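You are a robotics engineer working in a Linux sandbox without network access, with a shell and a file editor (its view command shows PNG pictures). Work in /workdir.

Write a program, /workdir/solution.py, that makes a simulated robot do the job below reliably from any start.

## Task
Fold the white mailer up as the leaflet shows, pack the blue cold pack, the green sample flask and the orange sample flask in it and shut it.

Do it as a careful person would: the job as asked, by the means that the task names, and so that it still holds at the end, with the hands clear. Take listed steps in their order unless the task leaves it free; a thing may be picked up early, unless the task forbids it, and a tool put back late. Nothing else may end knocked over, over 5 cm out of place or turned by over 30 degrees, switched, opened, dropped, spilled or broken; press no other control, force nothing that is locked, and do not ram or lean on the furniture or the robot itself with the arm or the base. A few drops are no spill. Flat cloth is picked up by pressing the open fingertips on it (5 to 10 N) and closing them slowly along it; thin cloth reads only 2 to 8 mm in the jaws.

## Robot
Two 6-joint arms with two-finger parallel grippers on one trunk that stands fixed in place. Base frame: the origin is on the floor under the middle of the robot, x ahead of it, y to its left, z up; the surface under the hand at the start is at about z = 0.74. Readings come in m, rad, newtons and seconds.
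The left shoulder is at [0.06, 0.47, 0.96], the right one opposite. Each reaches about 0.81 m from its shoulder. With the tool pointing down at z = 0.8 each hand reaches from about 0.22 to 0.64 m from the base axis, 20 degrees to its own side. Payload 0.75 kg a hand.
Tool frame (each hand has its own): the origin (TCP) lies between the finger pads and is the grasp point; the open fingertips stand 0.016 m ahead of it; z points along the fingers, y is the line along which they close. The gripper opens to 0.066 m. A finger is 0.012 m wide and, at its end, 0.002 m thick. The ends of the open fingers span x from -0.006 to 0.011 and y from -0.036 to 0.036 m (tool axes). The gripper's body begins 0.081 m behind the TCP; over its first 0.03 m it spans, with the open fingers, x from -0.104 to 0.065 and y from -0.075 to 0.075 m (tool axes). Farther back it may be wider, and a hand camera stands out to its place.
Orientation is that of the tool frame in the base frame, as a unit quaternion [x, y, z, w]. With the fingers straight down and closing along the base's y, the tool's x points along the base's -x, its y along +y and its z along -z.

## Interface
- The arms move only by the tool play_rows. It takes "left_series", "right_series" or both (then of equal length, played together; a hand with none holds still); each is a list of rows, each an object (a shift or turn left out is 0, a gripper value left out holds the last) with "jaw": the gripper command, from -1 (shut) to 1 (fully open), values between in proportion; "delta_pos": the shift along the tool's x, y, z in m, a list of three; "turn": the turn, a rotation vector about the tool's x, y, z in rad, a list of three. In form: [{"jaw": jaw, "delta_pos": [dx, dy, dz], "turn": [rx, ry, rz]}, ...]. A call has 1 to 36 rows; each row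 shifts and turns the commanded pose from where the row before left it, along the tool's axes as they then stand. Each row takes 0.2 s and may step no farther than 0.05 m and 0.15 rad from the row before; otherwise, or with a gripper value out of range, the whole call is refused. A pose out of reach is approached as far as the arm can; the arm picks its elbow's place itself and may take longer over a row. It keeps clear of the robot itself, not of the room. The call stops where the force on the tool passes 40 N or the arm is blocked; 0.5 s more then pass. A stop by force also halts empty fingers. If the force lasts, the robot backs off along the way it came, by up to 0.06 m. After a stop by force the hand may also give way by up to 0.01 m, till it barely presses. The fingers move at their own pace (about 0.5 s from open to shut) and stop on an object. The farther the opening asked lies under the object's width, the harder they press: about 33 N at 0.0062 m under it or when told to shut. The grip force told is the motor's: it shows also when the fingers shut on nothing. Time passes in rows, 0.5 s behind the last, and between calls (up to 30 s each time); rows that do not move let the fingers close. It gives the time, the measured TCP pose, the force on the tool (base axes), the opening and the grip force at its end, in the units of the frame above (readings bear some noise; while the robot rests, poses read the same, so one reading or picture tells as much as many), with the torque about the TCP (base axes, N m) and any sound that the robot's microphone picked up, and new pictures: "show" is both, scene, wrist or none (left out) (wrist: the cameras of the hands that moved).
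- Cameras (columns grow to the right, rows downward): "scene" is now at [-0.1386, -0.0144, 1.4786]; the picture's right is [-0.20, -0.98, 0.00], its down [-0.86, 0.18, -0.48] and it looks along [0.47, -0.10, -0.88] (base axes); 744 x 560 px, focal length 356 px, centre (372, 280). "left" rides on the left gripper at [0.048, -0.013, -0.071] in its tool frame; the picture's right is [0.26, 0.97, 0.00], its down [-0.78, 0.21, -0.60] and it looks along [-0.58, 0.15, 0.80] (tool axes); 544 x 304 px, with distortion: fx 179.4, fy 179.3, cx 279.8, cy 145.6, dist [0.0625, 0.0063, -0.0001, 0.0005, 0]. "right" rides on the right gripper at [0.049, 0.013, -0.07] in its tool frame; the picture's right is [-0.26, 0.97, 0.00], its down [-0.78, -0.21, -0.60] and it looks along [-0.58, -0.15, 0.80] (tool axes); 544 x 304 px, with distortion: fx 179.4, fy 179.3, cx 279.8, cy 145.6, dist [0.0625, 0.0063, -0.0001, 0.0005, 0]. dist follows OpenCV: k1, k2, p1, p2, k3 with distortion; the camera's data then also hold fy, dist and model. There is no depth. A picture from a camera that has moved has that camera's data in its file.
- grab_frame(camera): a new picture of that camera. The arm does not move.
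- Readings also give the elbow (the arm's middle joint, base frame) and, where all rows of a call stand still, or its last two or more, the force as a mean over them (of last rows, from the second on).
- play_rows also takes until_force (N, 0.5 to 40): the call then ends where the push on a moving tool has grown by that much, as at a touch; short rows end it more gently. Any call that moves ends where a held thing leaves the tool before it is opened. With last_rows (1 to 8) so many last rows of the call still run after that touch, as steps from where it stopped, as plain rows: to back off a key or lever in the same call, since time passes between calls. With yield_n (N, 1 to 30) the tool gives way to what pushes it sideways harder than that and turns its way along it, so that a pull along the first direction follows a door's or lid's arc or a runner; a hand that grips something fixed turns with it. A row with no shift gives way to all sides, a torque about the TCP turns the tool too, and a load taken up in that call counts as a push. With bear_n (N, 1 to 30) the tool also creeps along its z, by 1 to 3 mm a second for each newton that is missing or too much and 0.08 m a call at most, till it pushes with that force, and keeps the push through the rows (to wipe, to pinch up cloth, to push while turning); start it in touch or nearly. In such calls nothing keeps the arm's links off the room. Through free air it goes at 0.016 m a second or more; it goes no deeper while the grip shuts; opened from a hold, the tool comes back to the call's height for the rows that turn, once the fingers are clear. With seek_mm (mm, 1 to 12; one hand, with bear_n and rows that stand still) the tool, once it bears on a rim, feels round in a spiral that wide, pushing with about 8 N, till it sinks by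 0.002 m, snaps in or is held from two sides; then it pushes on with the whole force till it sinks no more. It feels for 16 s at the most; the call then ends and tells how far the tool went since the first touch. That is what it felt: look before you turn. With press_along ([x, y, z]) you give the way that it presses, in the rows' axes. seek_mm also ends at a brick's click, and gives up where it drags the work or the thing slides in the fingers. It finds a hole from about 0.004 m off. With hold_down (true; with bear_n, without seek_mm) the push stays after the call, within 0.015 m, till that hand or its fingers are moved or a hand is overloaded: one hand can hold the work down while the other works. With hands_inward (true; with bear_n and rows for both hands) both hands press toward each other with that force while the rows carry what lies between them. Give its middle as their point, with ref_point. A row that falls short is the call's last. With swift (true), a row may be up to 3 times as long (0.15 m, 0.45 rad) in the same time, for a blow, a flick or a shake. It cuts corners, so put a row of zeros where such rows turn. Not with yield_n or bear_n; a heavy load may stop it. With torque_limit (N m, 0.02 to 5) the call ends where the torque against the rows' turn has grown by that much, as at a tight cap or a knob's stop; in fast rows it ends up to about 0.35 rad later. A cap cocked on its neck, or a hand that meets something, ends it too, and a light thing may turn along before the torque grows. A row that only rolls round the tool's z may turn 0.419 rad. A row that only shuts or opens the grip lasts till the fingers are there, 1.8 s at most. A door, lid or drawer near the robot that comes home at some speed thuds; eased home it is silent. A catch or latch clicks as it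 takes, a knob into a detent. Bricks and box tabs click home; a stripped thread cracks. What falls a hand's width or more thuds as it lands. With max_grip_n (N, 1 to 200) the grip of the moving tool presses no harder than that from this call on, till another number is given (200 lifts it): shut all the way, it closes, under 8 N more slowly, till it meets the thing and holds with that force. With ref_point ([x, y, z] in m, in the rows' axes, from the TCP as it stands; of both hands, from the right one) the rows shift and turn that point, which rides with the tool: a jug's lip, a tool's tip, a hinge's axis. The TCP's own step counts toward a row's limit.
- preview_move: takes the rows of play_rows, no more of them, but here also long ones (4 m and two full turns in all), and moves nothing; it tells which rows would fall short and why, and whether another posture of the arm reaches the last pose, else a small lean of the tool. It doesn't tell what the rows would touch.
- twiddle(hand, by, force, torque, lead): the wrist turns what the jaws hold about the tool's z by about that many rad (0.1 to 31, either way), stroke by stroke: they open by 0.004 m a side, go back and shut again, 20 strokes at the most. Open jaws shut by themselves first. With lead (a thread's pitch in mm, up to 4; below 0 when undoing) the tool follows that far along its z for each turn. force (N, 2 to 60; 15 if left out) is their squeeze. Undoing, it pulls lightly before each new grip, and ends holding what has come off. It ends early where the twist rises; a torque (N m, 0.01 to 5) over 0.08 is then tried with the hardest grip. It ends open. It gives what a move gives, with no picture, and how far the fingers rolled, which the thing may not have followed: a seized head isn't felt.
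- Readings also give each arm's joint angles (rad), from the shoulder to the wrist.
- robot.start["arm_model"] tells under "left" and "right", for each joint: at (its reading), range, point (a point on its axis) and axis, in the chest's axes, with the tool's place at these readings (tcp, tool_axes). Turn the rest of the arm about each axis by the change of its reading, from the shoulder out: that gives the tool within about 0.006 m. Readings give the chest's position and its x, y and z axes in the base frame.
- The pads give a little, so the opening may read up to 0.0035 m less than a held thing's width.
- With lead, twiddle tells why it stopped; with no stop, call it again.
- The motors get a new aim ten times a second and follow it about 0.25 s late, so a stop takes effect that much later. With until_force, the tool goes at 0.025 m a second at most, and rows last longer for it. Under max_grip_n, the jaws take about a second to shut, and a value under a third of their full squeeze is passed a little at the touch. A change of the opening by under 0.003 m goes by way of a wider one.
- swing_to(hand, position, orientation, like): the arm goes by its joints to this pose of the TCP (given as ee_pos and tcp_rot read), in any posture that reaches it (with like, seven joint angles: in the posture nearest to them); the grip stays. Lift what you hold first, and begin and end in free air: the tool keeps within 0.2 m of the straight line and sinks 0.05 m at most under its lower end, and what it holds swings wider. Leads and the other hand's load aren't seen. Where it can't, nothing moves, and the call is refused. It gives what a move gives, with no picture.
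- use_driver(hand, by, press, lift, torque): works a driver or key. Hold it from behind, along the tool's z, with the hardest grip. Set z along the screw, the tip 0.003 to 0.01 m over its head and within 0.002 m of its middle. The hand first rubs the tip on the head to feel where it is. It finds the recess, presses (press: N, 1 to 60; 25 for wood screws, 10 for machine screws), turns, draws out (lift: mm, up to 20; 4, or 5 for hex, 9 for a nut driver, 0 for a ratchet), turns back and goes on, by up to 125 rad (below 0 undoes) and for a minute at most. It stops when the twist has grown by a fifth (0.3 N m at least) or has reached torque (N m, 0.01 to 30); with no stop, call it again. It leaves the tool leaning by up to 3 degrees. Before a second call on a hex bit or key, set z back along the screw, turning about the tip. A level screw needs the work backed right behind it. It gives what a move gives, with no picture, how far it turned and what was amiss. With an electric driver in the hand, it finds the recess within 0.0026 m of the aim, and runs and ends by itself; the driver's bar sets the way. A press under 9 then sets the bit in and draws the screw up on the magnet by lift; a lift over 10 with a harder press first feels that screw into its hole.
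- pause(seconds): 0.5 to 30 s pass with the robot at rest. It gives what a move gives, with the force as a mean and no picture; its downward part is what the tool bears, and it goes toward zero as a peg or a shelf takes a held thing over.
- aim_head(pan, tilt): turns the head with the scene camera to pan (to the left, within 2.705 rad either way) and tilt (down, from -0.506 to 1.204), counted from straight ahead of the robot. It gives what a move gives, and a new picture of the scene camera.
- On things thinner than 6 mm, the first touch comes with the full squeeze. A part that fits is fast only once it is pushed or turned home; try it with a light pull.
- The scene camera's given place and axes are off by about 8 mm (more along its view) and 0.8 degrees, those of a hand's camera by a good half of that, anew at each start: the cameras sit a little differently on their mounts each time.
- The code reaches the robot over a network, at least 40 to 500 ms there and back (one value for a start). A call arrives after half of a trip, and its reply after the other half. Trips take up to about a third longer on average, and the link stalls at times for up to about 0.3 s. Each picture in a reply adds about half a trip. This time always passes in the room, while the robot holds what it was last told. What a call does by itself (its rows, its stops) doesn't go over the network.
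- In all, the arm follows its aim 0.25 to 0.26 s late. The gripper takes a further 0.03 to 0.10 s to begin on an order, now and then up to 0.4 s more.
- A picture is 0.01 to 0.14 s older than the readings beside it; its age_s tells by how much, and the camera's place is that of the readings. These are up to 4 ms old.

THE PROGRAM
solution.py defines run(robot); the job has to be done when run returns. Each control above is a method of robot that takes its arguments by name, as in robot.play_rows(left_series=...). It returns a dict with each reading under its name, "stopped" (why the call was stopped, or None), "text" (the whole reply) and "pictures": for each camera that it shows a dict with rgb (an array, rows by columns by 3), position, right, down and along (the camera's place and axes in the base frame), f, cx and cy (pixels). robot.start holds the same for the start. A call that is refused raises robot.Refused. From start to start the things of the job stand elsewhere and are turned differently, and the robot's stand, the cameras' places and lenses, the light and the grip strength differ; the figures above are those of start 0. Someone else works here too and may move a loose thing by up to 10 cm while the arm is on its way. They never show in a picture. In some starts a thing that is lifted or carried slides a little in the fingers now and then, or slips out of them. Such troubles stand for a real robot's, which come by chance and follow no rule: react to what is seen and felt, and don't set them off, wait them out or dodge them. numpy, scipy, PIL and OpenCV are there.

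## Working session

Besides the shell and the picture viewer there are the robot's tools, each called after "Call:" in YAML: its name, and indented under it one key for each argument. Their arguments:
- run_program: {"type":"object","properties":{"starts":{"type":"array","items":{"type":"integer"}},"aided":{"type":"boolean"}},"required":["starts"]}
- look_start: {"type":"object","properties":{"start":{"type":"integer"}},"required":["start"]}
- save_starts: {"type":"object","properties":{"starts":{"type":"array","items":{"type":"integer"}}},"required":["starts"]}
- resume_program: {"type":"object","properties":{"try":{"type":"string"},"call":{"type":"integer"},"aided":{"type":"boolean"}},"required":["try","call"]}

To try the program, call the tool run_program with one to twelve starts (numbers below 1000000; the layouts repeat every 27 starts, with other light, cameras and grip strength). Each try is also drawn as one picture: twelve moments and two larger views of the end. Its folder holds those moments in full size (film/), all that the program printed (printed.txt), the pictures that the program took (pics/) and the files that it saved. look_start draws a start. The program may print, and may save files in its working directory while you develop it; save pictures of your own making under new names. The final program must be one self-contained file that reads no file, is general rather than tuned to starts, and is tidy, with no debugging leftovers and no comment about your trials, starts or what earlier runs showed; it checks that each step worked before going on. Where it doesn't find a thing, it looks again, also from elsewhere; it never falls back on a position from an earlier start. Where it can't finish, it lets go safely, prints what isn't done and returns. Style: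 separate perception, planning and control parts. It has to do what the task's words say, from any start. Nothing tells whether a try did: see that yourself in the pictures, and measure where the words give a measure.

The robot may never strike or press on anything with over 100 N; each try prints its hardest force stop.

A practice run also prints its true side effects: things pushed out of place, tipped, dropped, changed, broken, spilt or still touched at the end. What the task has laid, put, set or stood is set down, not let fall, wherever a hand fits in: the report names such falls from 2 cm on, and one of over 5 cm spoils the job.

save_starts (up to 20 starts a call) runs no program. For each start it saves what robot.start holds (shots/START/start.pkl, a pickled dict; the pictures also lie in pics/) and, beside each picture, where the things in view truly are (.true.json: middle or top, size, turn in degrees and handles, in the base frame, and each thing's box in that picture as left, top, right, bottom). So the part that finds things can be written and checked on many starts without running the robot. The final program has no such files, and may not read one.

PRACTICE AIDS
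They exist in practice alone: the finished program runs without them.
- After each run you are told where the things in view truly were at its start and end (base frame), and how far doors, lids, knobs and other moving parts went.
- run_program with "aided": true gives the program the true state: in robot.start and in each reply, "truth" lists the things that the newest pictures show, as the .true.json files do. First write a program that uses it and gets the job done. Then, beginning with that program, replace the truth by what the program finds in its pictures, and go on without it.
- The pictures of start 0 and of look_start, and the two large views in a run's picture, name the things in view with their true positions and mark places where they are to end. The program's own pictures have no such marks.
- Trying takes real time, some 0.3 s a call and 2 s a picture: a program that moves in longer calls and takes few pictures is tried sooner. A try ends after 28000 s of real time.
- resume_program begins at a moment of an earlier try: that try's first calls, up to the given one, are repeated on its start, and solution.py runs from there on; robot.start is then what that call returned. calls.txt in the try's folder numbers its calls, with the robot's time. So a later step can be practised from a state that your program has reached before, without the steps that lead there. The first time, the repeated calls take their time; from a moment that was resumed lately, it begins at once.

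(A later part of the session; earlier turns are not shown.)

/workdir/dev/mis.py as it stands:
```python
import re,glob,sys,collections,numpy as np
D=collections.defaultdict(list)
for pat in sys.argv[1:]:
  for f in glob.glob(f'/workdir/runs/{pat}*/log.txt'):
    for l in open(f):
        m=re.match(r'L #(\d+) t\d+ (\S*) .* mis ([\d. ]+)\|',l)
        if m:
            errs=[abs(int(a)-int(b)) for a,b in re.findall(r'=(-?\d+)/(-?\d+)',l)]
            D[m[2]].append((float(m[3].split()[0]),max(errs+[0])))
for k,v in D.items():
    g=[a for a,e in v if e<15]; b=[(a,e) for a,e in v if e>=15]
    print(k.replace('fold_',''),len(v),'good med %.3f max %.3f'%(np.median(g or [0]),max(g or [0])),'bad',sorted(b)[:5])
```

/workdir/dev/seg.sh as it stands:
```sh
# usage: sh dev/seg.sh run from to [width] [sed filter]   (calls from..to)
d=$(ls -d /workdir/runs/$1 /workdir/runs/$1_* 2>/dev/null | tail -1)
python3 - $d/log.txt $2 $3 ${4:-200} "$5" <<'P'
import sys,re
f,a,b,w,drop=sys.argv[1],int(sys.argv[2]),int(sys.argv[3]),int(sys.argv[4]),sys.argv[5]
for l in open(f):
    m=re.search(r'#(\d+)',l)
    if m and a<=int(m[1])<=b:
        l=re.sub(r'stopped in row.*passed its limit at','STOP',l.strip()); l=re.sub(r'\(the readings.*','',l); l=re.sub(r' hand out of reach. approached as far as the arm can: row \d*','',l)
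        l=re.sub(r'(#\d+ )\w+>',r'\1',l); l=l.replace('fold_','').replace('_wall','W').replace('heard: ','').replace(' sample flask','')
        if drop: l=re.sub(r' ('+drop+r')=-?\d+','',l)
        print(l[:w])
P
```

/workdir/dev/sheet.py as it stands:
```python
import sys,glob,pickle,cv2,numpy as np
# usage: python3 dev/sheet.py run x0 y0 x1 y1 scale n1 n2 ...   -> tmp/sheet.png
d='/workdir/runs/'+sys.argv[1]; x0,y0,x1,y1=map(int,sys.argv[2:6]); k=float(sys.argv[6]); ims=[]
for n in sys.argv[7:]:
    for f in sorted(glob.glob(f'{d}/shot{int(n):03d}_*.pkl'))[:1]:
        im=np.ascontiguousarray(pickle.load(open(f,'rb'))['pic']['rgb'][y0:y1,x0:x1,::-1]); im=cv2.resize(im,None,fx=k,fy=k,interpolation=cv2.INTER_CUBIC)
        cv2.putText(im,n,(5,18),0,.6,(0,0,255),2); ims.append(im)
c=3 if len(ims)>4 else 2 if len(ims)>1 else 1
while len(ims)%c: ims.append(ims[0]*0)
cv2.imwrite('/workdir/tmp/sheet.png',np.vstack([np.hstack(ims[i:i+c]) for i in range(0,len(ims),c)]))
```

```bash
cd /workdir; python3 dev/sheet.py 110_start28 130 60 560 430 1.2 81 89 94 108; cat src/2b_track.py
```

```text
# The robot's own plate, which hides the near edge of the table.
PLATE = np.array([[x, y, 0.83] for x in (0.0, 0.172) for y in (-0.6, 0.6)])


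def cover(view, bodies):
    """The mask of the pixels that convex bodies cover."""
    mask = np.zeros(view.pale.shape, np.uint8)
    pixels = np.int32(np.clip(view.project(np.vstack(bodies)), -4000, 4000) * 8)
    for corners in np.split(pixels, np.cumsum([len(body) for body in bodies])[:-1]):
        cv2.fillConvexPoly(mask, cv2.convexHull(corners), 1, cv2.LINE_8, 3)
    return mask


def silhouette(view, mailer):
    return cover(view, [mailer.corners(panel) for panel in PANELS])


def total(image, mask):
    return cv2.mean(image, mask)[0] * cv2.countNonZero(mask)


def grown(mask, pixels):
    """A mask grown by some pixels, or shrunk if they are negative."""
    disc = cv2.getStructuringElement(cv2.MORPH_ELLIPSE, (2 * abs(pixels) + 1,) * 2)
    return (cv2.dilate if pixels > 0 else cv2.erode)(np.uint8(mask), disc) > 0


def climb(score, state, spread, free=slice(None)):
    """Try steps of each free value in turn, ever finer, and keep what scores best."""
    best = score(state)
    for steps in ((0.5, 1, 1.5, 2, 2.5), (0.25, 0.5, 1), (0.12, 0.25, 0.5), (0.06, 0.12)):
        for axis in np.diag(spread)[free]:
            trials = [state + sign * step * axis for step in steps for sign in (1, -1)]
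            scores = [score(trial) for trial in trials]
            if max(scores) > best:
                best, state = max(scores), trials[np.argmax(scores)]
    return state


class Palette:
    """How one camera shows card and table, learnt from a view of the flat blank."""

    def __init__(self, view, blank):
        inside = silhouette(view, blank)
        card = grown(inside, -3) & (view.pale > 0.6 * np.percentile(view.pale[inside > 0], 90))
        self.white = np.median(view.rgb[card], 0)
        tints = self.tints(view)
        around = grown(inside, 16) & ~grown(inside, 6) & (np.linalg.norm(tints, axis=-1) > 0.1) & ~self.dark(view)
        self.table, self.table_level = np.median(tints[around], 0), np.percentile(view.rgb[around][:, 1], 70)

    def tints(self, view):
        """Red and blue against green, counted from the card's; shading leaves them alone."""
        soft = np.log(cv2.GaussianBlur(view.rgb, (0, 0), 0.9) / np.float32(self.white) + 0.02)
        return soft[..., ::2] - soft[..., 1:2]

    def dark(self, view):
        return (view.rgb / np.float32(self.white)).max(2) < 0.33

    def card(self, view):
        """Per pixel 1 for card, -1 for the room and 0 for what is dark or gaudy."""
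        off = np.linalg.norm(self.tints(view), axis=-1) / np.linalg.norm(self.table)
        return np.where(self.dark(view) | grown(off > 1.9, 2), 0, np.clip((0.62 - off) / 0.2, -1, 1))

    def bare(self, view):
        """The mask of the pixels that show the table."""
        dim = cv2.GaussianBlur(view.rgb[..., 1], (0, 0), 0.7) < 1.3 * self.table_level
        return dim & (np.linalg.norm(self.tints(view) - self.table, axis=-1) < 0.5 * np.linalg.norm(self.table))

    def coloured(self, view, hue):
        tints = self.tints(view)
        along = tints @ np.float32(unit(hue))
        return (along > 0.33) & (along > 0.92 * np.linalg.norm(tints, axis=-1)) & ~self.dark(view)


def spot_item(view, palette, item, base=0.0):
    """The place of an item that lies at a height above the table, or None if it is not in plain view."""
    coloured, bare, dark = palette.coloured(view, item.hue), palette.bare(view), palette.dark(view)
    evidence = np.select([coloured, bare, dark], [1, -1, 0], 0.4).astype(np.float32)
    count, _, boxes, middles = cv2.connectedComponentsWithStats(np.uint8(grown(grown(coloured, 5), -5)))
    xs, ys = np.arange(0.15, 0.72, 4 * MM), np.arange(-0.6, 0.28, 4 * MM)
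    grid = np.stack(np.meshgrid(xs, ys, [TABLE + base + item.height]), -1).reshape(-1, 3)
    pixels, found = view.project(grid), [(0.0, None)]

    def mask(place):
        return cover(view, item.bodies(place, base))

    def score(place):
        return total(evidence, mask(place))

    for blob in range(1, count):
        gaps = np.linalg.norm(pixels - middles[blob], axis=1)
        middle = grid[np.argmin(gaps), :2]
        if gaps.min() > 8 or not 0.1 < boxes[blob, cv2.CC_STAT_AREA] / max(mask([*middle, 0]).sum(), 1) < 1.8:
            continue
        place = max((climb(score, np.r_[middle, yaw], [0.01, 0.01, 10]) for yaw in range(0, 360, 60)), key=score)
        place = climb(score, place, [0.003, 0.003, 4])
        inside = mask(place) > 0
        spill = coloured[grown(inside, 8) & ~grown(inside, 3)].sum() / max(inside.sum(), 1)
        corners = view.project(np.vstack(item.bodies(place, base)))
        framed = (corners > -4).all() and (corners < np.add(inside.shape[::-1], 4)).all()
        plain = framed and bare[inside].mean() < 0.42 and dark[inside].mean() < 0.25
        if plain and coloured[inside].mean() > item.least_colour and spill < 0.1:
            found.append((evidence[inside].mean(), place))
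    return max(found, key=lambda entry: entry[0])[1]


def shows_in_box(view, palette, item, box):
    """Whether a view into the open box shows an item's colour on the inside."""
    inside = [box.point(u, v, w) for u in (-56, 56) for v in (-84, 84) for w in (3, 45)]
    whole = cover(view, item.bodies(box.place)).sum()
    return palette.coloured(view, item.hue)[cover(view, [np.array(inside)]) > 0].sum() > 0.3 * item.least_colour * whole


class Tracker:
    """Follows the mailer's place and folds in the scene camera's pictures."""

    def __init__(self, view, arms, palette, blank):
        """Note from a view of the flat blank what else in the room looks like card."""
        self.palette, self.clutter = palette, False
        self.clutter = grown(grown(self.evidence(view, arms) > 0.5, -1) & ~grown(silhouette(view, blank), 6), 5)

    def evidence(self, view, arms):
        hidden = grown(cover(view, [PLATE, *arms]), 2)
        return np.where(hidden | self.clutter, 0, self.palette.card(view)).astype(np.float32)

    def locate(self, view, arms, guess, doubts):
        """The mailer as the view shows it, and the share of the card that this leaves unexplained.

        doubts tells how far the guess may be off: in mm under "place", else in degrees by crease.
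        """
        evidence, creases = self.evidence(view, arms), list(guess.folds)
        slack = doubts.get("place", 6)
        spread = np.array([slack * MM, slack * MM, slack / 2.5] + [doubts.get(crease, 1.2) for crease in creases])
        first = np.r_[guess.place, [guess.folds[crease] for crease in creases]]

        def build(state):
            return Mailer(state[:3], zip(creases, state[3:]))

        def score(state):
            return total(evidence, silhouette(view, build(state))) - 8 * np.square((state - first) / spread).sum()

        state = climb(score, first, spread, spread > np.r_[3 * MM, 3 * MM, 1, [4] * len(creases)])
        for reach in (4, 2.5, 2):
            state = self._fit_rims(view, evidence, build, state, first, spread, reach)
        mailer = build(state)
        return mailer, self.misfit(evidence, silhouette(view, mailer))

    @staticmethod
    def misfit(evidence, inside):
        missing = (evidence[grown(inside, -2)] < -0.5).sum()
        extra = (grown(evidence > 0.5, -1) & grown(inside, 25) & ~grown(inside, 2)).sum()
        return (missing + extra) / max((evidence[inside > 0] > 0.5).sum(), 1)

    def _fit_rims(self, view, evidence, build, state, first, spread, reach):
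        """Move the state so that the panels' visible rims fall on the picture's edges."""
        mailer, eye = build(state), view.pose[:3, 3]
        facing = {panel: np.sign(carry(inverse(mailer.pose(panel)), eye)[2]) for panel in PANELS}

        def rims(mailer, lift=1.0):
            return np.vstack([carry(mailer.pose(panel), RIMS[panel][0] + lift * facing[panel] * CARD / 2 * Z)
                              for panel in PANELS])

        outward = np.vstack([RIMS[panel][1] @ mailer.pose(panel)[:3, :3].T for panel in PANELS])
        upward = np.vstack([np.tile(mailer.pose(panel)[:3, 2], (len(RIMS[panel][0]), 1)) for panel in PANELS])
        points, tangents = rims(mailer), np.cross(outward, upward)
        pixels, normals = image_normals(view, points, tangents, outward)
        away = unit(np.cross(tangents, points - eye))
        away *= np.sign((away * outward).sum(1))[:, None]
        facing_us = abs((unit(points - eye) * upward).sum(1)) > 0.12
        visible = (mailer.first_hits(eye, points - 5 * MM * away) > 0.96) & (mailer.first_hits(eye, points) > 0.992)
        behind = np.minimum(*(mailer.first_hits(eye, points + step * MM * away) for step in (5, 11)))

        offsets = np.arange(-reach - 3, reach + 3.1, 0.5)
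        lines = pixels[:, None] + offsets[:, None] * normals[:, None]
        pale, kind = sample(view.pale, lines), np.nan_to_num(sample(evidence, lines))
        drop = np.nan_to_num(pale[:, 4:-8] - pale[:, 8:-4])
        on_card, beyond = kind[:, :-12] > 0.3, kind[:, 12:]
        alone = np.isinf(behind)
        strength = np.where(alone[:, None], drop * (beyond < -0.3), abs(drop) * (beyond > 0.3)) * on_card
        offset, strength = best_offsets(strength, offsets[6:-6], reach)
        trust = np.where(alone, 1, 0.4 * (behind > 1.012)) * (visible & facing_us & (strength > 0.06 * self.palette.white.min()))
        edges, lift = pixels + offset[:, None] * normals, np.where(alone, 1, 0)[:, None]

        def misses(state):
            mailer = build(state)
            return ((edges - view.project(lift * rims(mailer) + (1 - lift) * rims(mailer, 0))) * normals).sum(1)

        slopes = np.stack([misses(state) - misses(state + step) for step in np.diag(spread) * 0.01], 1) * 100
        for _ in range(4):
            miss = misses(state)
            weight = trust / (max(0.5, reach / 4) ** 2 + miss ** 2) / 4
            pull = slopes.T @ (weight * miss) - (state - first) / spread
            state = state + spread * np.linalg.solve(slopes.T @ (weight[:, None] * slopes) + np.eye(len(state)), pull)
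        return state
```

View /workdir/tmp/sheet.png

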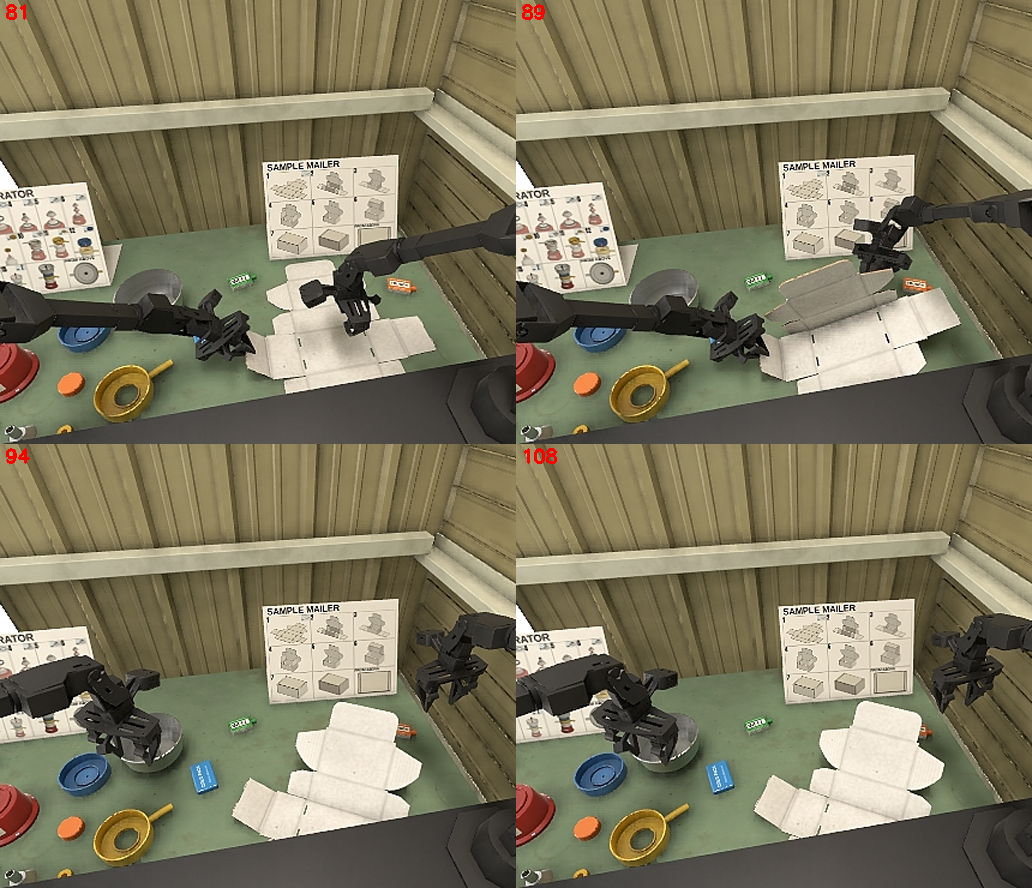

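```bash
cd /workdir; awk '/step 2/,0' runs/110_start36/log.txt | cut -c1-190 | sed -n '8,105p'
```

```text
 #54 bring_blank>draw_along L8 [48 197 2] e[-13 0 -1] F[-13 14 13] w0.0 R8 [17 -30 2] e[2 -7 -1] F[3 3 6] w65.7 
L #55 t108 take_handle>bring_blank>draw_along (305 -217 4.8) err (-0 -1 0.3) mis 0.0 |
 #56 bring_blank>draw_along L8 [48 198 2] e[-15 -3 -1] F[-8 7 13] w0.0 R8 [14 -25 2] e[3 -7 -1] F[5 -1 5] w65.9 
L #57 t112 take_handle>bring_blank>draw_along (307 -218 1.5) err (-0 -1 0.3) mis 0.0 |
 #58 take_handle>bring_blank R1 [14 -23 2] e[3 -7 -1] F[5 0 12] w65.6 
 #59 take_handle>bring_blank R1 [14 -23 2] e[3 -7 -1] F[6 0 14] w65.6 
 #60 take_handle>bring_blank L3 [52 209 36] e[2 3 -7] F[0 1 -5] w0.0 
L #61 t116 take_handle>bring_blank (307 -218 1.1) err (-0 -1 0.3) mis 0.0 |
 #62 bend_left_end>travel L3 [-2 222 42] e[-2 -1 -4] F[8 -11 -4] w66.0 
 #63 bend_left_end>feel_table L2 [3 222 14] e[3 -1 2] F[1 -3 3] w66.0 
 #64 bend_left_end>feel_table L1 [-1 223 10] e[-1 0 -2] F[-1 4 3] w66.0 
 #65 bend_left_end>feel_table L2 [-3 225 4] e[-3 2 -2] F[-6 7 10] w66.0 
 #66 take_handle>bend_left_end L3 [-4 215 5] e[-4 -1 0] F[-7 23 12] w66.0 R3 [13 -22 2] e[2 -5 -1] F[6 -5 17] w65.6 
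 #67 take_handle>bend_left_end L3 [-7 214 9] e[-7 0 -12] F[0 12 -6] w66.0 R3 [11 -21 2] e[0 -4 -1] F[4 -8 20] w66.2 
 #68 take_handle>bend_left_end L3 [-10 210 29] e[-10 7 -15] F[-3 21 -3] w66.1 R3 [11 -21 2] e[0 -4 -1] F[6 -11 19] w66.2 
 #69 take_handle>bend_left_end L3 [-10 205 39] e[-10 16 -20] F[3 -6 -1] w66.0 R3 [11 -21 2] e[0 -4 -1] F[0 -1 1] w66.1  !! stopped in row 3 (left hand): the force on the tool passed its limi
T #69 TROUBLE take_handle>bend_left_end: a move was stopped in row 3 (left hand): the force on the tool passed its limit at 40 N (the readings are from after the stop); the commanded pose is
 #70 stand_clear>let_go L5 [-7 216 95] e[0 3 -3] F[-1 1 -5] w66.0 
 #71 stand_clear>let_go R5 [10 -22 59] e[-2 -1 -3] F[0 0 -4] w66.2 
 #72 rest>travel L7 [23 418 219] e[1 1 -1] F[7 -8 1] w66.0 
 #73 rest>travel R11 [46 -233 208] e[-3 0 -2] F[1 1 -4] w66.2 
L #74 t136  (304 -219 2.3) err (-1 -0 0.2) Lo=1/nan Lt=3/nan Li=5/9 mis 0.0 |
 #75 take_handle>travel L8 [-2 235 65] e[-2 -1 0] F[1 0 3] w66.0 
 #76 take_handle>feel_table L2 [-2 229 21] e[-2 1 0] F[-4 6 4] w66.0 
 #77 take_handle>feel_table L2 [-2 228 15] e[-2 0 0] F[-6 9 8] w65.8 
 #78 take_handle L2 [0 220 16] e[0 3 1] F[-5 18 13] w66.1 
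 #79 take_handle L2 [-4 211 32] e[-4 -5 1] F[5 -7 -7] w66.1 
 #80 take_handle L2 [-1 207 41] e[-1 -3 5] F[1 -2 2] w66.1 
 #81 take_handle>pinch L4 [0 209 38] e[0 -1 2] F[-2 0 1] w2.3 
S ck#82 t148 real 257 step 3: fold up the back wall
 #83 fold_back>slide_by_handle L4 [9 206 47] e[-1 -3 6] F[-6 7 8] w2.1 
L #84 t150 fold_back>slide_by_handle (312 -228 0.7) err (-0 -0 0.6) Lo=1/-0 Lt=13/13 Li=33/34 mis 0.0 |
 #85 fold_back>travel R17 [278 -156 88] e[0 4 -4] F[-11 4 4] w0.1 
 #86 fold_back L3 [-21 217 78] e[0 -2 1] F[5 -8 -4] w2.1 
 #87 fold_back R5 [279 -58 44] e[1 -8 -8] F[15 -5 -8] w0.1 
 #88 fold_back L3 [-4 221 45] e[1 2 4] F[-8 13 13] w2.2 
 #89 fold_back R6 [233 -16 145] e[2 0 -8] F[20 1 -7] w0.1 
 #90 fold_back R6 [135 -14 198] e[2 -1 -2] F[13 0 -5] w0.1 
 #91 fold_back R6 [39 -21 152] e[-1 1 -2] F[10 1 -5] w0.1 
L #92 t165 fold_back (380 -209 26.5) err (70 -29 28.5) B=78/1 lid=11/nan mis 0.224 0.192 0.096 0.097 0.099 | Lo=9 Li=72
 #93 fold_back>overbend_back R11 [40 -33 57] e[31 -18 12] F[17 -9 12] w0.1 
 #94 fold_back>overbend_back R4 [39 -35 56] e[30 -20 11] F[16 -13 19] w0.1 
 #95 fold_back>overbend_back R4 [39 -36 55] e[30 -21 10] F[18 -15 22] w0.1 
 #96 fold_back>overbend_back R4 [39 -36 55] e[30 -21 10] F[17 -17 26] w0.1 
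 #97 fold_back>overbend_back R4 [39 -37 55] e[30 -22 10] F[16 -16 24] w0.1 
 #98 fold_back>overbend_back R4 [39 -37 54] e[30 -22 9] F[22 -13 23] w0.1 
 #99 fold_back>overbend_back R4 [38 -38 54] e[29 -23 9] F[14 -19 26] w0.1 
 #100 fold_back>overbend_back R4 [38 -38 54] e[29 -23 9] F[18 -16 25] w0.1 
 #101 fold_back>overbend_back R4 [38 -38 54] e[29 -23 9] F[16 -18 28] w0.1 
 #102 fold_back>overbend_back R4 [37 -38 54] e[28 -23 9] F[14 -18 23] w0.1 
 #103 fold_back>overbend_back R4 [37 -38 54] e[28 -23 9] F[20 -16 23] w0.1 
 #104 fold_back>overbend_back R9 [90 -31 71] e[11 -16 7] F[-12 -15 12] w0.1 
L #105 t191 fold_back (398 -182 18.5) err (25 4 -1.2) B=93/-4 lid=-5/nan LBe=-33/47 RBe=-30/136 mis 0.45 0.434 0.093 0.068 0.068 | LFe=27 Lo=39 Lt=1 Li=52 Ro=62
S ck#106 t199 real 362 step 4: fold up the front wall
  route fold_front>travel right legs 1 lack 5 ends [-1, 40] 0.3s
 #107 fold_front>travel R8 [39 -239 187] e[-1 1 -3] F[12 2 0] w65.6 
 #108 fold_front>slide_by_handle L6 [23 204 46] e[-9 -4 5] F[-9 8 7] w1.8 
L #109 t204 fold_front>slide_by_handle (370 -194 4.1) err (6 1 3.7) Lo=4/1 Lt=11/0 Li=31/48 mis 0.076 0.076 0.076 0.083 0.104 | LFe=27 LBe=28 RBe=81 Ro=41 Lw=24 Rw=10
 #110 fold_front>travel R7 [-81 -169 202] e[-1 1 2] F[6 3 1] w65.6 
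 #111 fold_front L5 [26 214 66] e[-4 -4 4] F[-10 6 4] w1.9 R5 [-108 -61 148] e[0 -3 -1] F[-2 -6 1] w65.6 
 #112 fold_front R5 [-70 -60 87] e[1 -2 1] F[0 1 -6] w65.6 
 #113 fold_front>pinch R3 [-70 -59 87] e[1 -1 1] F[0 2 -3] w0.2 
T #113 TROUBLE fold_front>pinch>check_grip: the right hand has no proper hold of the front panel
 #114 stand_clear>let_go L4 [52 253 103] e[3 1 -3] F[10 -6 -4] w27.0 
 #115 stand_clear>let_go R4 [-103 -59 137] e[2 0 1] F[2 5 -4] w25.1 
 #116 rest>travel L9 [-23 398 219] e[-1 1 -1] F[7 -6 -1] w66.2 
 #117 rest>travel R13 [-30 -254 209] e[-2 1 -1] F[-6 -1 -2] w65.9 
L #118 t227  (371 -195 0.9) err (9 -3 1.8) Lo=-1/nan Lt=16/1 Li=29/40 B=68/nan F=-10/nan mis 0.063 0.063 0.056 0.043 0.044 | RBe=80 Ro=39 Rw=10
 #119 take_handle>travel L7 [-1 236 66] e[-1 0 1] F[-7 7 2] w66.2 
 #120 take_handle>feel_table L2 [-2 228 22] e[-2 0 1] F[-6 7 4] w66.2 
 #121 take_handle>feel_table L2 [-1 228 15] e[-1 0 0] F[-5 5 7] w65.6 
 #122 fold_front>take_handle L2 [1 219 15] e[1 2 0] F[-5 11 4] w66.1 
 #123 fold_front>take_handle L2 [-4 210 32] e[-4 -6 1] F[8 -8 -6] w66.1 
 #124 fold_front>take_handle L2 [-1 205 39] e[-1 -5 3] F[0 -2 3] w66.1 
 #125 take_handle>pinch L4 [0 209 37] e[0 -1 1] F[0 0 2] w1.8 
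 #126 fold_front>travel L8 [-1 204 40] e[-1 -1 -1] F[-1 1 -5] w1.8 R8 [40 -239 189] e[0 1 -1] F[-7 -1 0] w65.9 
 #127 fold_front>slide_by_handle L3 [-5 220 41] e[0 0 0] F[4 -4 1] w1.8 
L #128 t247 fold_front>slide_by_handle (365 -179 1.0) err (12 -3 2.5) Lo=-3/4 Lt=15/2 Li=36/44 mis 0.063 0.061 0.055 0.055 0.056 | B=2 LFe=27 LBe=28 RBe=80 Ro=39 Lw=24
 #129 fold_front>travel R6 [-78 -171 202] e[2 -1 2] F[7 2 2] w65.9 
 #130 fold_front L5 [22 204 63] e[-1 0 1] F[-12 7 4] w1.9 R5 [-108 -60 147] e[0 -2 -2] F[-2 -6 1] w65.9 
 #131 fold_front R5 [-69 -60 85] e[2 -2 -1] F[-1 0 -6] w66.0 
 #132 fold_front>pinch R3 [-67 -59 88] e[4 -1 2] F[1 0 0] w2.5 
 #133 fold_front L4 [17 205 54] e[1 1 -3] F[11 -6 -5] w1.8 R4 [-70 -61 75] e[2 -3 0] F[-4 -7 3] w1.9 
 #134 fold_front L4 [10 205 49] e[2 1 -2] F[9 -7 -5] w1.8 R4 [-66 -62 62] e[2 -4 -1] F[-5 -5 0] w2.1 
 #135 fold_front L4 [4 206 40] e[4 2 -1] F[9 -6 -6] w1.9 R4 [-57 -62 42] e[1 -4 -1] F[-6 -5 0] w2.1 
 #136 fold_front L1 [3 208 37] e[3 4 -4] F[9 -8 -5] w2.1 
 #137 fold_front R7 [-58 -58 43] e[0 0 0] F[4 4 0] w3.7 
 #138 fold_front>pinch R2 [-57 -58 43] e[1 0 0] F[5 6 1] w1.8 
 #139 fold_front>let_go L4 [3 232 75] e[2 -1 -1] F[7 -7 -6] w27.1 
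 #140 fold_front>settle_front R2 [-56 -62 43] e[2 -4 0] F[2 3 0] w1.8 
L #141 t272 fold_front>settle_front (371 -175 2.0) err (5 1 -0.2) F=90/86 B=71/nan Li=33/40 mis 0.062 0.366 0.059 0.057 0.057 | LFe=27 RFe=-19 LBe=28 RBe=80 Lo=5 Lt=1 Ro=36
S ck#142 t279 real 491 step 5: fold the left wall over its ears
 #143 fold_left_wall R3 [-65 -66 42] e[0 -5 -1] F[2 2 0] w1.8 
  route fold_ears>travel left legs 2 lack 0 ends [21, 35] 0.2s
 #144 fold_ears>travel L15 [-87 183 68] e[1 1 0] F[-5 8 2] w0.1 
 #145 raise_left_wall>fold_ears L5 [-87 124 27] e[1 2 -1] F[-5 10 3] w0.1 
 #146 raise_left_wall>fold_ears L9 [-14 99 25] e[2 4 -3] F[-8 12 4] w0.1 
 #147 raise_left_wall>fold_ears L5 [-28 58 26] e[10 6 -2] F[-6 14 4] w0.1 
```

```bash
cd /workdir; python3 dev/sheet.py 110_start36 220 150 520 420 1.7 84 92 105 109; for s in 28 29 31 34 36 39 41 44 47 50; do grep -h 'fold_back (' runs/110_start$s/log.txt | head -1 | cut -c1-150; done; grep -h 'fold_back (' runs/10[0-9]_*/log.txt | grep 'lid=' | grep -v LBe=- | cut -c1-130 | head -50
```

```text
L #89 t177 fold_back (307 -205 1.5) err (3 -5 2.5) B=66/98 lid=2/2 mis 0.135 0.136 0.13 0.116 0.125 | LBe=-10 Li=51
L #81 t145 fold_back (303 -208 0.1) err (-2 1 0.3) B=94/94 lid=6/7 mis 0.0 | Lo=-0 Lt=4 Li=45
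L #110 t213 fold_back (306 -220 -0.1) err (-0 -1 0.3) B=95/94 lid=6/8 mis 0.0 | Lt=4 Li=44
L #128 t224 fold_back (297 -209 0.1) err (-2 0 -0.0) B=92/92 lid=6/8 mis 0.0 | Li=40
L #92 t165 fold_back (380 -209 26.5) err (70 -29 28.5) B=78/1 lid=11/nan mis 0.224 0.192 0.096 0.097 0.099 | Lo=9 Li=72
L #130 t213 fold_back (319 -200 6.6) err (16 2 7.3) B=91/98 lid=7/3 mis 0.095 0.092 0.095 0.1 0.101 | LBe=-8 Li=47
L #86 t162 fold_back (298 -208 -0.7) err (-1 -1 0.7) B=92/93 lid=6/6 mis 0.002 | Lt=5 Li=44
L #71 t146 fold_back (303 -207 0.4) err (-2 0 0.8) B=94/94 lid=6/8 mis 0.0 | Lo=-0 Lt=7 Li=43
L #88 t159 fold_back (305 -206 0.9) err (2 1 2.2) B=89/94 lid=10/6 mis 0.015 0.053 | LBe=-5 Lt=5 Li=45
L #87 t159 fold_back (297 -209 -0.5) err (-1 -0 0.7) B=88/90 lid=9/8 mis 0.0 | Lo=0 Li=42
L #91 t146 fold_back (304 -204 0.2) err (-2 1 -0.1) B=67/8 lid=13/-2 mis 0.011 | Lo=0 Li=38
L #127 t211 fold_back (295 -205 -2.2) err (-1 1 -0.6) B=87/88 lid=7/8 mis 0.0 | Li=40
L #81 t135 fold_back (292 -208 -1.5) err (-3 0 0.1) B=86/88 lid=8/7 mis 0.0 | Lo=2 Li=38
L #102 t163 fold_back (300 -208 -0.4) err (-3 0 0.6) B=70/10 lid=8/-2 mis 0.008 | Lo=-0 Li=35
L #124 t209 fold_back (295 -212 -4.3) err (1 0 -0.5) B=93/90 lid=4/7 mis 0.0 |
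L #85 t166 fold_back (294 -208 -1.4) err (-2 -1 0.9) B=85/88 lid=9/7 mis 0.0 | Lo=1 Li=39
L #85 t159 fold_back (294 -211 -1.2) err (-2 -0 0.4) B=88/90 lid=8/7 mis 0.001 | Lo=0 Li=40
L #133 t210 fold_back (296 -208 -1.5) err (-2 1 0.6) B=92/91 lid=5/7 mis 0.0 | Lo=0
L #82 t134 fold_back (296 -207 -0.9) err (-2 -0 0.4) B=87/88 lid=7/7 mis 0.0 | Lo=0 Li=40
L #87 t139 fold_back (297 -204 -0.8) err (-3 -0 0.8) B=89/91 lid=8/7 mis 0.0 | Lo=0 Li=39
L #98 t152 fold_back (295 -206 -1.4) err (-2 0 0.3) B=88/89 lid=8/7 mis 0.0 | Lo=1 Li=39
L #84 t141 fold_back (295 -208 -1.6) err (-2 0 0.2) B=88/89 lid=8/7 mis 0.0 | Lo=0 Li=40
L #99 t164 fold_back (294 -208 -2.6) err (-2 1 0.1) B=88/90 lid=8/7 mis 0.0 | Lo=0 Lt=15
L #108 t203 fold_back (302 -208 -0.2) err (-2 -0 0.0) B=47/31 lid=2/16 mis 0.0 | Lo=-0 Li=41 Rw=66
L #132 t251 fold_back (298 -211 -3.7) err (-0 0 -0.7) B=93/90 lid=5/10 mis 0.003 | Lt=8 Li=42 Rw=33
L #98 t151 fold_back (303 -207 0.6) err (-3 1 0.5) B=67/9 lid=12/-2 mis 0.022 | Lo=0 Li=39
L #121 t190 fold_back (299 -216 -2.7) err (1 1 -0.0) B=91/91 lid=7/8 mis 0.0 | Lt=6 Li=42
L #116 t181 fold_back (299 -208 -0.7) err (-2 1 -0.4) B=92/91 lid=6/8 mis 0.0 | Lo=0 Li=40
L #100 t172 fold_back (297 -206 -1.3) err (-2 0 0.5) B=91/92 lid=8/8 mis 0.0 | Lo=0 Li=39
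L #90 t184 fold_back (304 -207 0.6) err (-1 2 0.9) B=73/3 lid=11/-1 mis 0.032 | Lo=0 Li=39
L #80 t168 fold_back (299 -205 -0.4) err (-2 1 0.7) B=67/2 lid=15/-1 mis 0.039 | Lo=1 Li=39
L #104 t221 fold_back (300 -223 -1.8) err (0 1 0.3) B=72/3 lid=9/-2 mis 0.038 | Lt=2 Li=43
L #132 t283 fold_back (299 -216 -1.8) err (1 1 -0.2) B=69/9 lid=6/-2 mis 0.026 | LBe=1 Lt=4 Li=44
L #107 t199 fold_back (301 -204 0.2) err (-4 1 1.5) B=70/2 lid=11/-1 mis 0.034 | Lo=1 Lt=16
L #102 t162 fold_back (305 -207 0.7) err (-2 0 0.5) B=70/7 lid=11/-2 mis 0.022 | Lo=-0 Lt=15
L #88 t162 fold_back (302 -206 0.6) err (-3 0 0.2) B=65/9 lid=11/-2 mis 0.017 | Lo=0 Li=39
L #125 t231 fold_back (297 -205 -1.5) err (-0 0 -0.6) B=89/89 lid=7/8 mis 0.001 | Li=40
L #107 t198 fold_back (301 -202 0.5) err (-4 1 1.2) B=71/3 lid=9/-1 mis 0.031 | Lo=3 Lt=20
L #82 t130 fold_back (300 -207 -0.1) err (-2 0 0.1) B=94/94 lid=5/7 mis 0.001 | Lo=-0 Li=42
L #80 t166 fold_back (296 -205 -0.8) err (-2 0 0.6) B=92/92 lid=5/8 mis 0.003 | Lo=0 Li=44
L #81 t150 fold_back (300 -210 -0.6) err (-3 -1 1.1) B=88/89 lid=8/8 mis 0.0 | Lo=0 Li=37
L #77 t120 fold_back (303 -206 -0.3) err (-3 -0 0.5) B=93/93 lid=7/8 mis 0.0 | Lo=0 Li=41
L #87 t156 fold_back (300 -204 0.2) err (-3 1 0.2) B=94/93 lid=5/7 mis 0.001 | Lo=0 Li=42
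L #68 t146 fold_back (289 -205 -2.8) err (-2 -0 1.1) B=82/84 lid=2/1 mis 0.0 | Lo=1 Li=39
L #105 t221 fold_back (301 -221 -1.4) err (0 1 0.1) B=97/99 lid=-6/-7 mis 0.0 | RBe=-18 Lt=6
L #92 t158 fold_back (290 -206 -2.5) err (-2 -0 0.5) B=83/85 lid=3/0 mis 0.001 | Lo=0 Li=39
L #129 t222 fold_back (304 -221 -0.6) err (0 -0 -0.4) B=99/100 lid=-5/-6 mis 0.001 | RBe=-17 Lt=7 Li=39
L #120 t200 fold_back (294 -207 -1.3) err (-2 0 0.6) B=90/91 lid=1/1 mis 0.0 | Lo=0 Li=41
L #144 t254 fold_back (295 -207 -2.1) err (-2 -0 0.4) B=89/90 lid=1/1 mis 0.001 | Lo=0 Li=37
L #81 t143 fold_back (300 -206 -0.5) err (-2 0 0.2) B=94/95 lid=1/1 mis 0.0 | Lo=-0 Li=42
L #85 t146 fold_back (290 -205 -2.7) err (-1 0 0.4) B=83/84 lid=1/1 mis 0.001 | Li=40
L #91 t155 fold_back (241 -202 -15.7) err (4 -1 0.1) B=69/72 lid=-0/2 LBe=4/-1 RBe=4/0 mis 0.007 0.001 | Lo=-0 Lt=4 Li=41
L #158 t258 fold_back (301 -208 -0.5) err (-3 -1 0.9) B=100/102 lid=2/1 mis 0.0 | Lo=0 Lt=18
L #95 t161 fold_back (302 -207 0.1) err (-3 -1 0.7) B=93/93 lid=6/7 mis 0.002 | Lo=0 Li=41
L #69 t150 fold_back (305 -206 0.4) err (-2 0 0.4) B=90/92 lid=10/8 mis 0.0 | Lo=0 Lt=16
L #94 t176 fold_back (298 -206 -0.6) err (-3 -0 0.7) B=92/92 lid=6/8 mis 0.001 | Lo=0 Li=41
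L #88 t162 fold_back (304 -212 0.0) err (-3 -1 0.9) B=91/93 lid=8/7 mis 0.0 | Lo=-0 Li=42
L #87 t180 fold_back (302 -206 0.2) err (-2 -2 0.7) B=93/92 lid=6/8 mis 0.0 | Lo=0 Li=41
L #115 t218 fold_back (303 -206 0.3) err (-2 2 1.0) B=93/93 lid=6/7 mis 0.001 | Lo=0 Li=42
```

View /workdir/tmp/sheet.png

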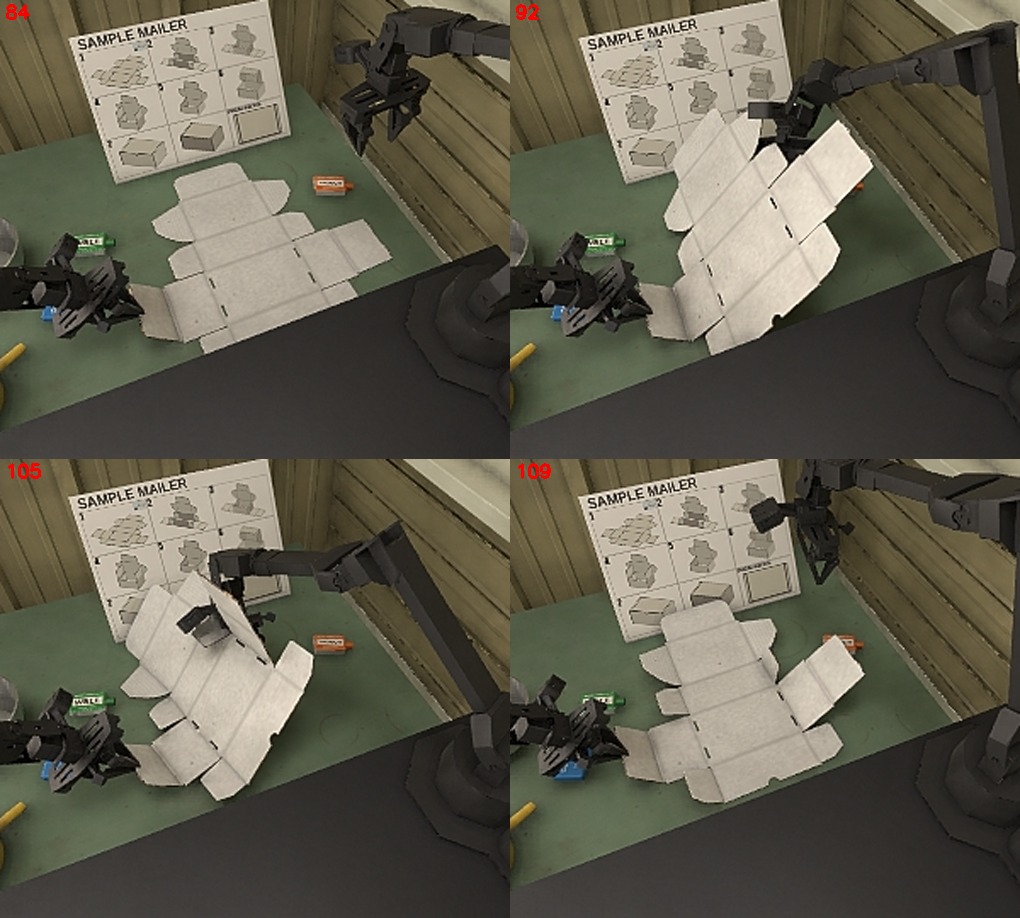

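```bash
cd /workdir; sh dev/seg.sh 110_start31 72 100 170; echo; sh dev/seg.sh 110_start39 58 90 150 | grep -E 'bend_left_end (L|\()|^L'; python3 dev/mis.py 110_ | tail -32
```

```text
#72 bend_left_end L3 [-3 210 33] e[-3 7 -12] F[-3 20 -1] w66.1 R3 [20 -10 2] e[1 -1 -1] F[-1 -16 18] w66.0
#73 bend_left_end L3 [-3 193 58] e[-3 3 -3] F[-7 26 14] w66.1 R3 [20 -10 2] e[1 -1 -1] F[-2 -16 17] w66.0
#74 bend_left_end L2 [1 198 70] e[1 -2 -2] F[4 -12 -4] w66.0 R2 [19 -10 2] e[0 -1 -1] F[-3 -3 13] w65.6
L #75 t148 take_handle>bend_left_end (303 -218 4.3) err (-1 -1 0.2) Li=19/18 mis 0.0 |
#76 feel_table L3 [2 226 21] e[2 -2 0] F[3 -7 -6] w66.0
#77 feel_table L1 [0 228 21] e[0 0 0] F[5 -7 -7] w66.0
#78 feel_table L2 [-1 229 17] e[-1 1 2] F[-2 5 9] w66.0
#79 take_handle L2 [-8 215 16] e[-8 -2 -1] F[-4 8 3] w66.0
#80 take_handle L2 [-3 213 33] e[-3 -3 2] F[4 -7 -6] w66.0
#81 take_handle L2 [-3 208 39] e[-3 -2 3] F[-1 -2 3] w66.0
#82 pinch L4 [-2 209 38] e[-2 -1 2] F[-2 -1 1] w2.3
#83 let_go R5 [19 -11 81] e[-1 -1 -2] F[-2 -1 -6] w66.0
S ck#84 t162 real 276 step 3: fold up the back wall
#85 slide_by_handle L5 [19 207 44] e[1 0 3] F[-5 5 5] w1.9
L #86 t163 back>slide_by_handle (308 -212 0.6) err (-1 -1 0.3) Lo=7/5 Lt=11/8 Li=32/36 mis 0.0 |
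#87 travel R14 [278 -161 89] e[0 -1 -3] F[-13 3 6] w0.0
#88 back L3 [-20 202 76] e[-2 -1 -1] F[4 -8 -6] w6.9
T #88 TROUBLE back>check_grip: the left hand has no proper hold of the blank's end
#89 let_go L4 [-33 241 122] e[0 0 1] F[3 -6 -5] w32.2
#90 let_go R5 [275 -207 100] e[-1 13 -1] F[-11 5 4] w24.9
#91 travel L9 [15 414 221] e[-1 2 1] F[0 -1 -5] w65.9
#92 travel R17 [49 -239 210] e[0 -1 0] F[8 -1 1] w66.0
L #93 t182  (268 -219 -3.0) err (1 -1 0.4) Lo=1/nan Lt=-2/nan Li=21/18 mis 0.0 |
#94 travel L8 [-1 235 67] e[-1 -1 2] F[1 0 3] w65.9
#95 feel_table L2 [1 227 23] e[1 -1 2] F[-3 6 4] w65.9
#96 feel_table L2 [0 227 16] e[0 -1 1] F[-1 3 6] w65.0
#97 take_handle L2 [1 219 17] e[1 2 1] F[-3 13 11] w66.1
#98 take_handle L2 [-3 213 32] e[-3 -3 1] F[5 -8 -6] w66.0
#99 take_handle L2 [-1 208 37] e[-1 -2 1] F[0 -2 3] w66.0
#100 pinch L4 [-1 209 37] e[-1 -1 1] F[-2 -1 6] w1.8

#61 bend_left_end L3 [-3 216 6] e[-3 0 1] F[-4 24 12] w66.4 R3 [21 -21 2] e[-1 -4 -1] F[-7 -12 17] w65.8
#62 bend_left_end L3 [-8 214 11] e[-8 0 -10] F[2 10 -6] w66.4 R3 [21 -19 2] e[-1 -2 -1] F[-5 -14 17] w65.9
#63 bend_left_end L3 [-12 207 20] e[-12 4 -24] F[0 -2 3] w65.7 R3 [23 -16 2] e[1 1 -1] F[3 2 1] w66.0  !! STOP 40 N 
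L #68 t123  (301 -232 1.5) err (-1 -0 -0.1) Lo=2/nan Lt=-1/nan Li=1/nan mis 0.0 |
L #69 t123 take_handle>bring_blank>draw_along (302 -232 1.3) err (-0 -0 -0.3) mis 0.0 |
L #72 t131 take_handle>bring_blank>draw_along (302 -232 1.3) err (-0 -0 -0.3) mis 0.0 |
L #77 t139 take_handle>bring_blank>draw_along (306 -223 1.6) err (-0 -1 -0.2) mis 0.0 |
L #80 t142 take_handle>bring_blank (306 -223 1.6) err (-0 -1 -0.3) mis 0.0 |
#84 bend_left_end L3 [-1 218 5] e[-1 2 0] F[-6 24 14] w65.9 R3 [14 -16 2] e[0 -3 -1] F[0 -9 17] w66.1
#85 bend_left_end L3 [-8 216 11] e[-8 0 -11] F[1 10 -7] w65.9 R3 [15 -13 2] e[1 0 -1] F[0 -10 16] w66.0
#86 bend_left_end L3 [-9 211 31] e[-9 6 -15] F[-3 19 -2] w66.4 R3 [15 -12 2] e[1 1 -1] F[0 -14 13] w66.1
#87 bend_left_end L3 [-9 208 39] e[-9 18 -22] F[1 -2 2] w66.3 R3 [14 -12 3] e[0 1 0] F[0 0 1] w65.7  !! STOP 40 N 
take_handle>bring_blank>draw_along 45 good med 0.000 max 0.003 bad []
take_handle>bring_blank 13 good med 0.000 max 0.001 bad []
take_handle>bend_left_end 9 good med 0.000 max 0.001 bad [(0.0, 16), (0.0, 18)]
back>slide_by_handle 11 good med 0.000 max 0.001 bad []
back 19 good med 0.000 max 0.095 bad [(0.135, 32), (0.224, 77), (0.45, 166)]
front>slide_by_handle 10 good med 0.000 max 0.063 bad [(0.076, 17)]
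front>settle_front 9 good med 0.000 max 0.062 bad [(0.0, 15), (0.0, 15), (0.0, 17), (0.0, 17)]
left_wall>raise_left_wall>check_ears 13 good med 0.011 max 0.011 bad [(0.0, 15), (0.0, 15), (0.0, 15), (0.0, 16), (0.0, 16)]
left_wall>raise_left_wall 16 good med 0.002 max 0.004 bad []
left_wall>raise_left_wall>slide_by_front 9 good med 0.002 max 0.012 bad []
left_wall>roll_wall 8 good med 0.000 max 0.000 bad []
left_wall>lock_wall>check_wall 16 good med 0.000 max 0.000 bad []
right_wall>take_wall 8 good med 0.000 max 0.000 bad []
right_wall>raise_right_wall>slide_by_wall 16 good med 0.000 max 0.000 bad []
right_wall>raise_right_wall>check_ears 8 good med 0.000 max 0.000 bad []
right_wall>raise_right_wall 8 good med 0.000 max 0.000 bad []
right_wall>roll_wall 8 good med 0.000 max 0.000 bad []
right_wall>lock_wall>check_wall 16 good med 0.000 max 0.000 bad []
pack>bring_box 24 good med 0.002 max 0.014 bad []
pack>bring_box>take_wall 16 good med 0.001 max 0.006 bad []
pack>bring_box>slide_by_wall 16 good med 0.001 max 0.010 bad []
pack>set_in 48 good med 0.002 max 0.018 bad []
wings>bring_box 8 good med 0.014 max 0.026 bad []
wings 24 good med 0.008 max 0.019 bad []
shut>tuck_flap 8 good med 0.007 max 0.018 bad []
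shut>tuck_flap>crease_flap 8 good med 0.014 max 0.030 bad []
shut 8 good med 0.001 max 0.011 bad []
 14 good med 0.011 max 0.157 bad [(0.057, 20), (0.063, 15), (0.128, 48)]
left_wall>take_front 1 good med 0.058 max 0.058 bad []
left_wall>take_front>settle_front 1 good med 0.007 max 0.007 bad []
```

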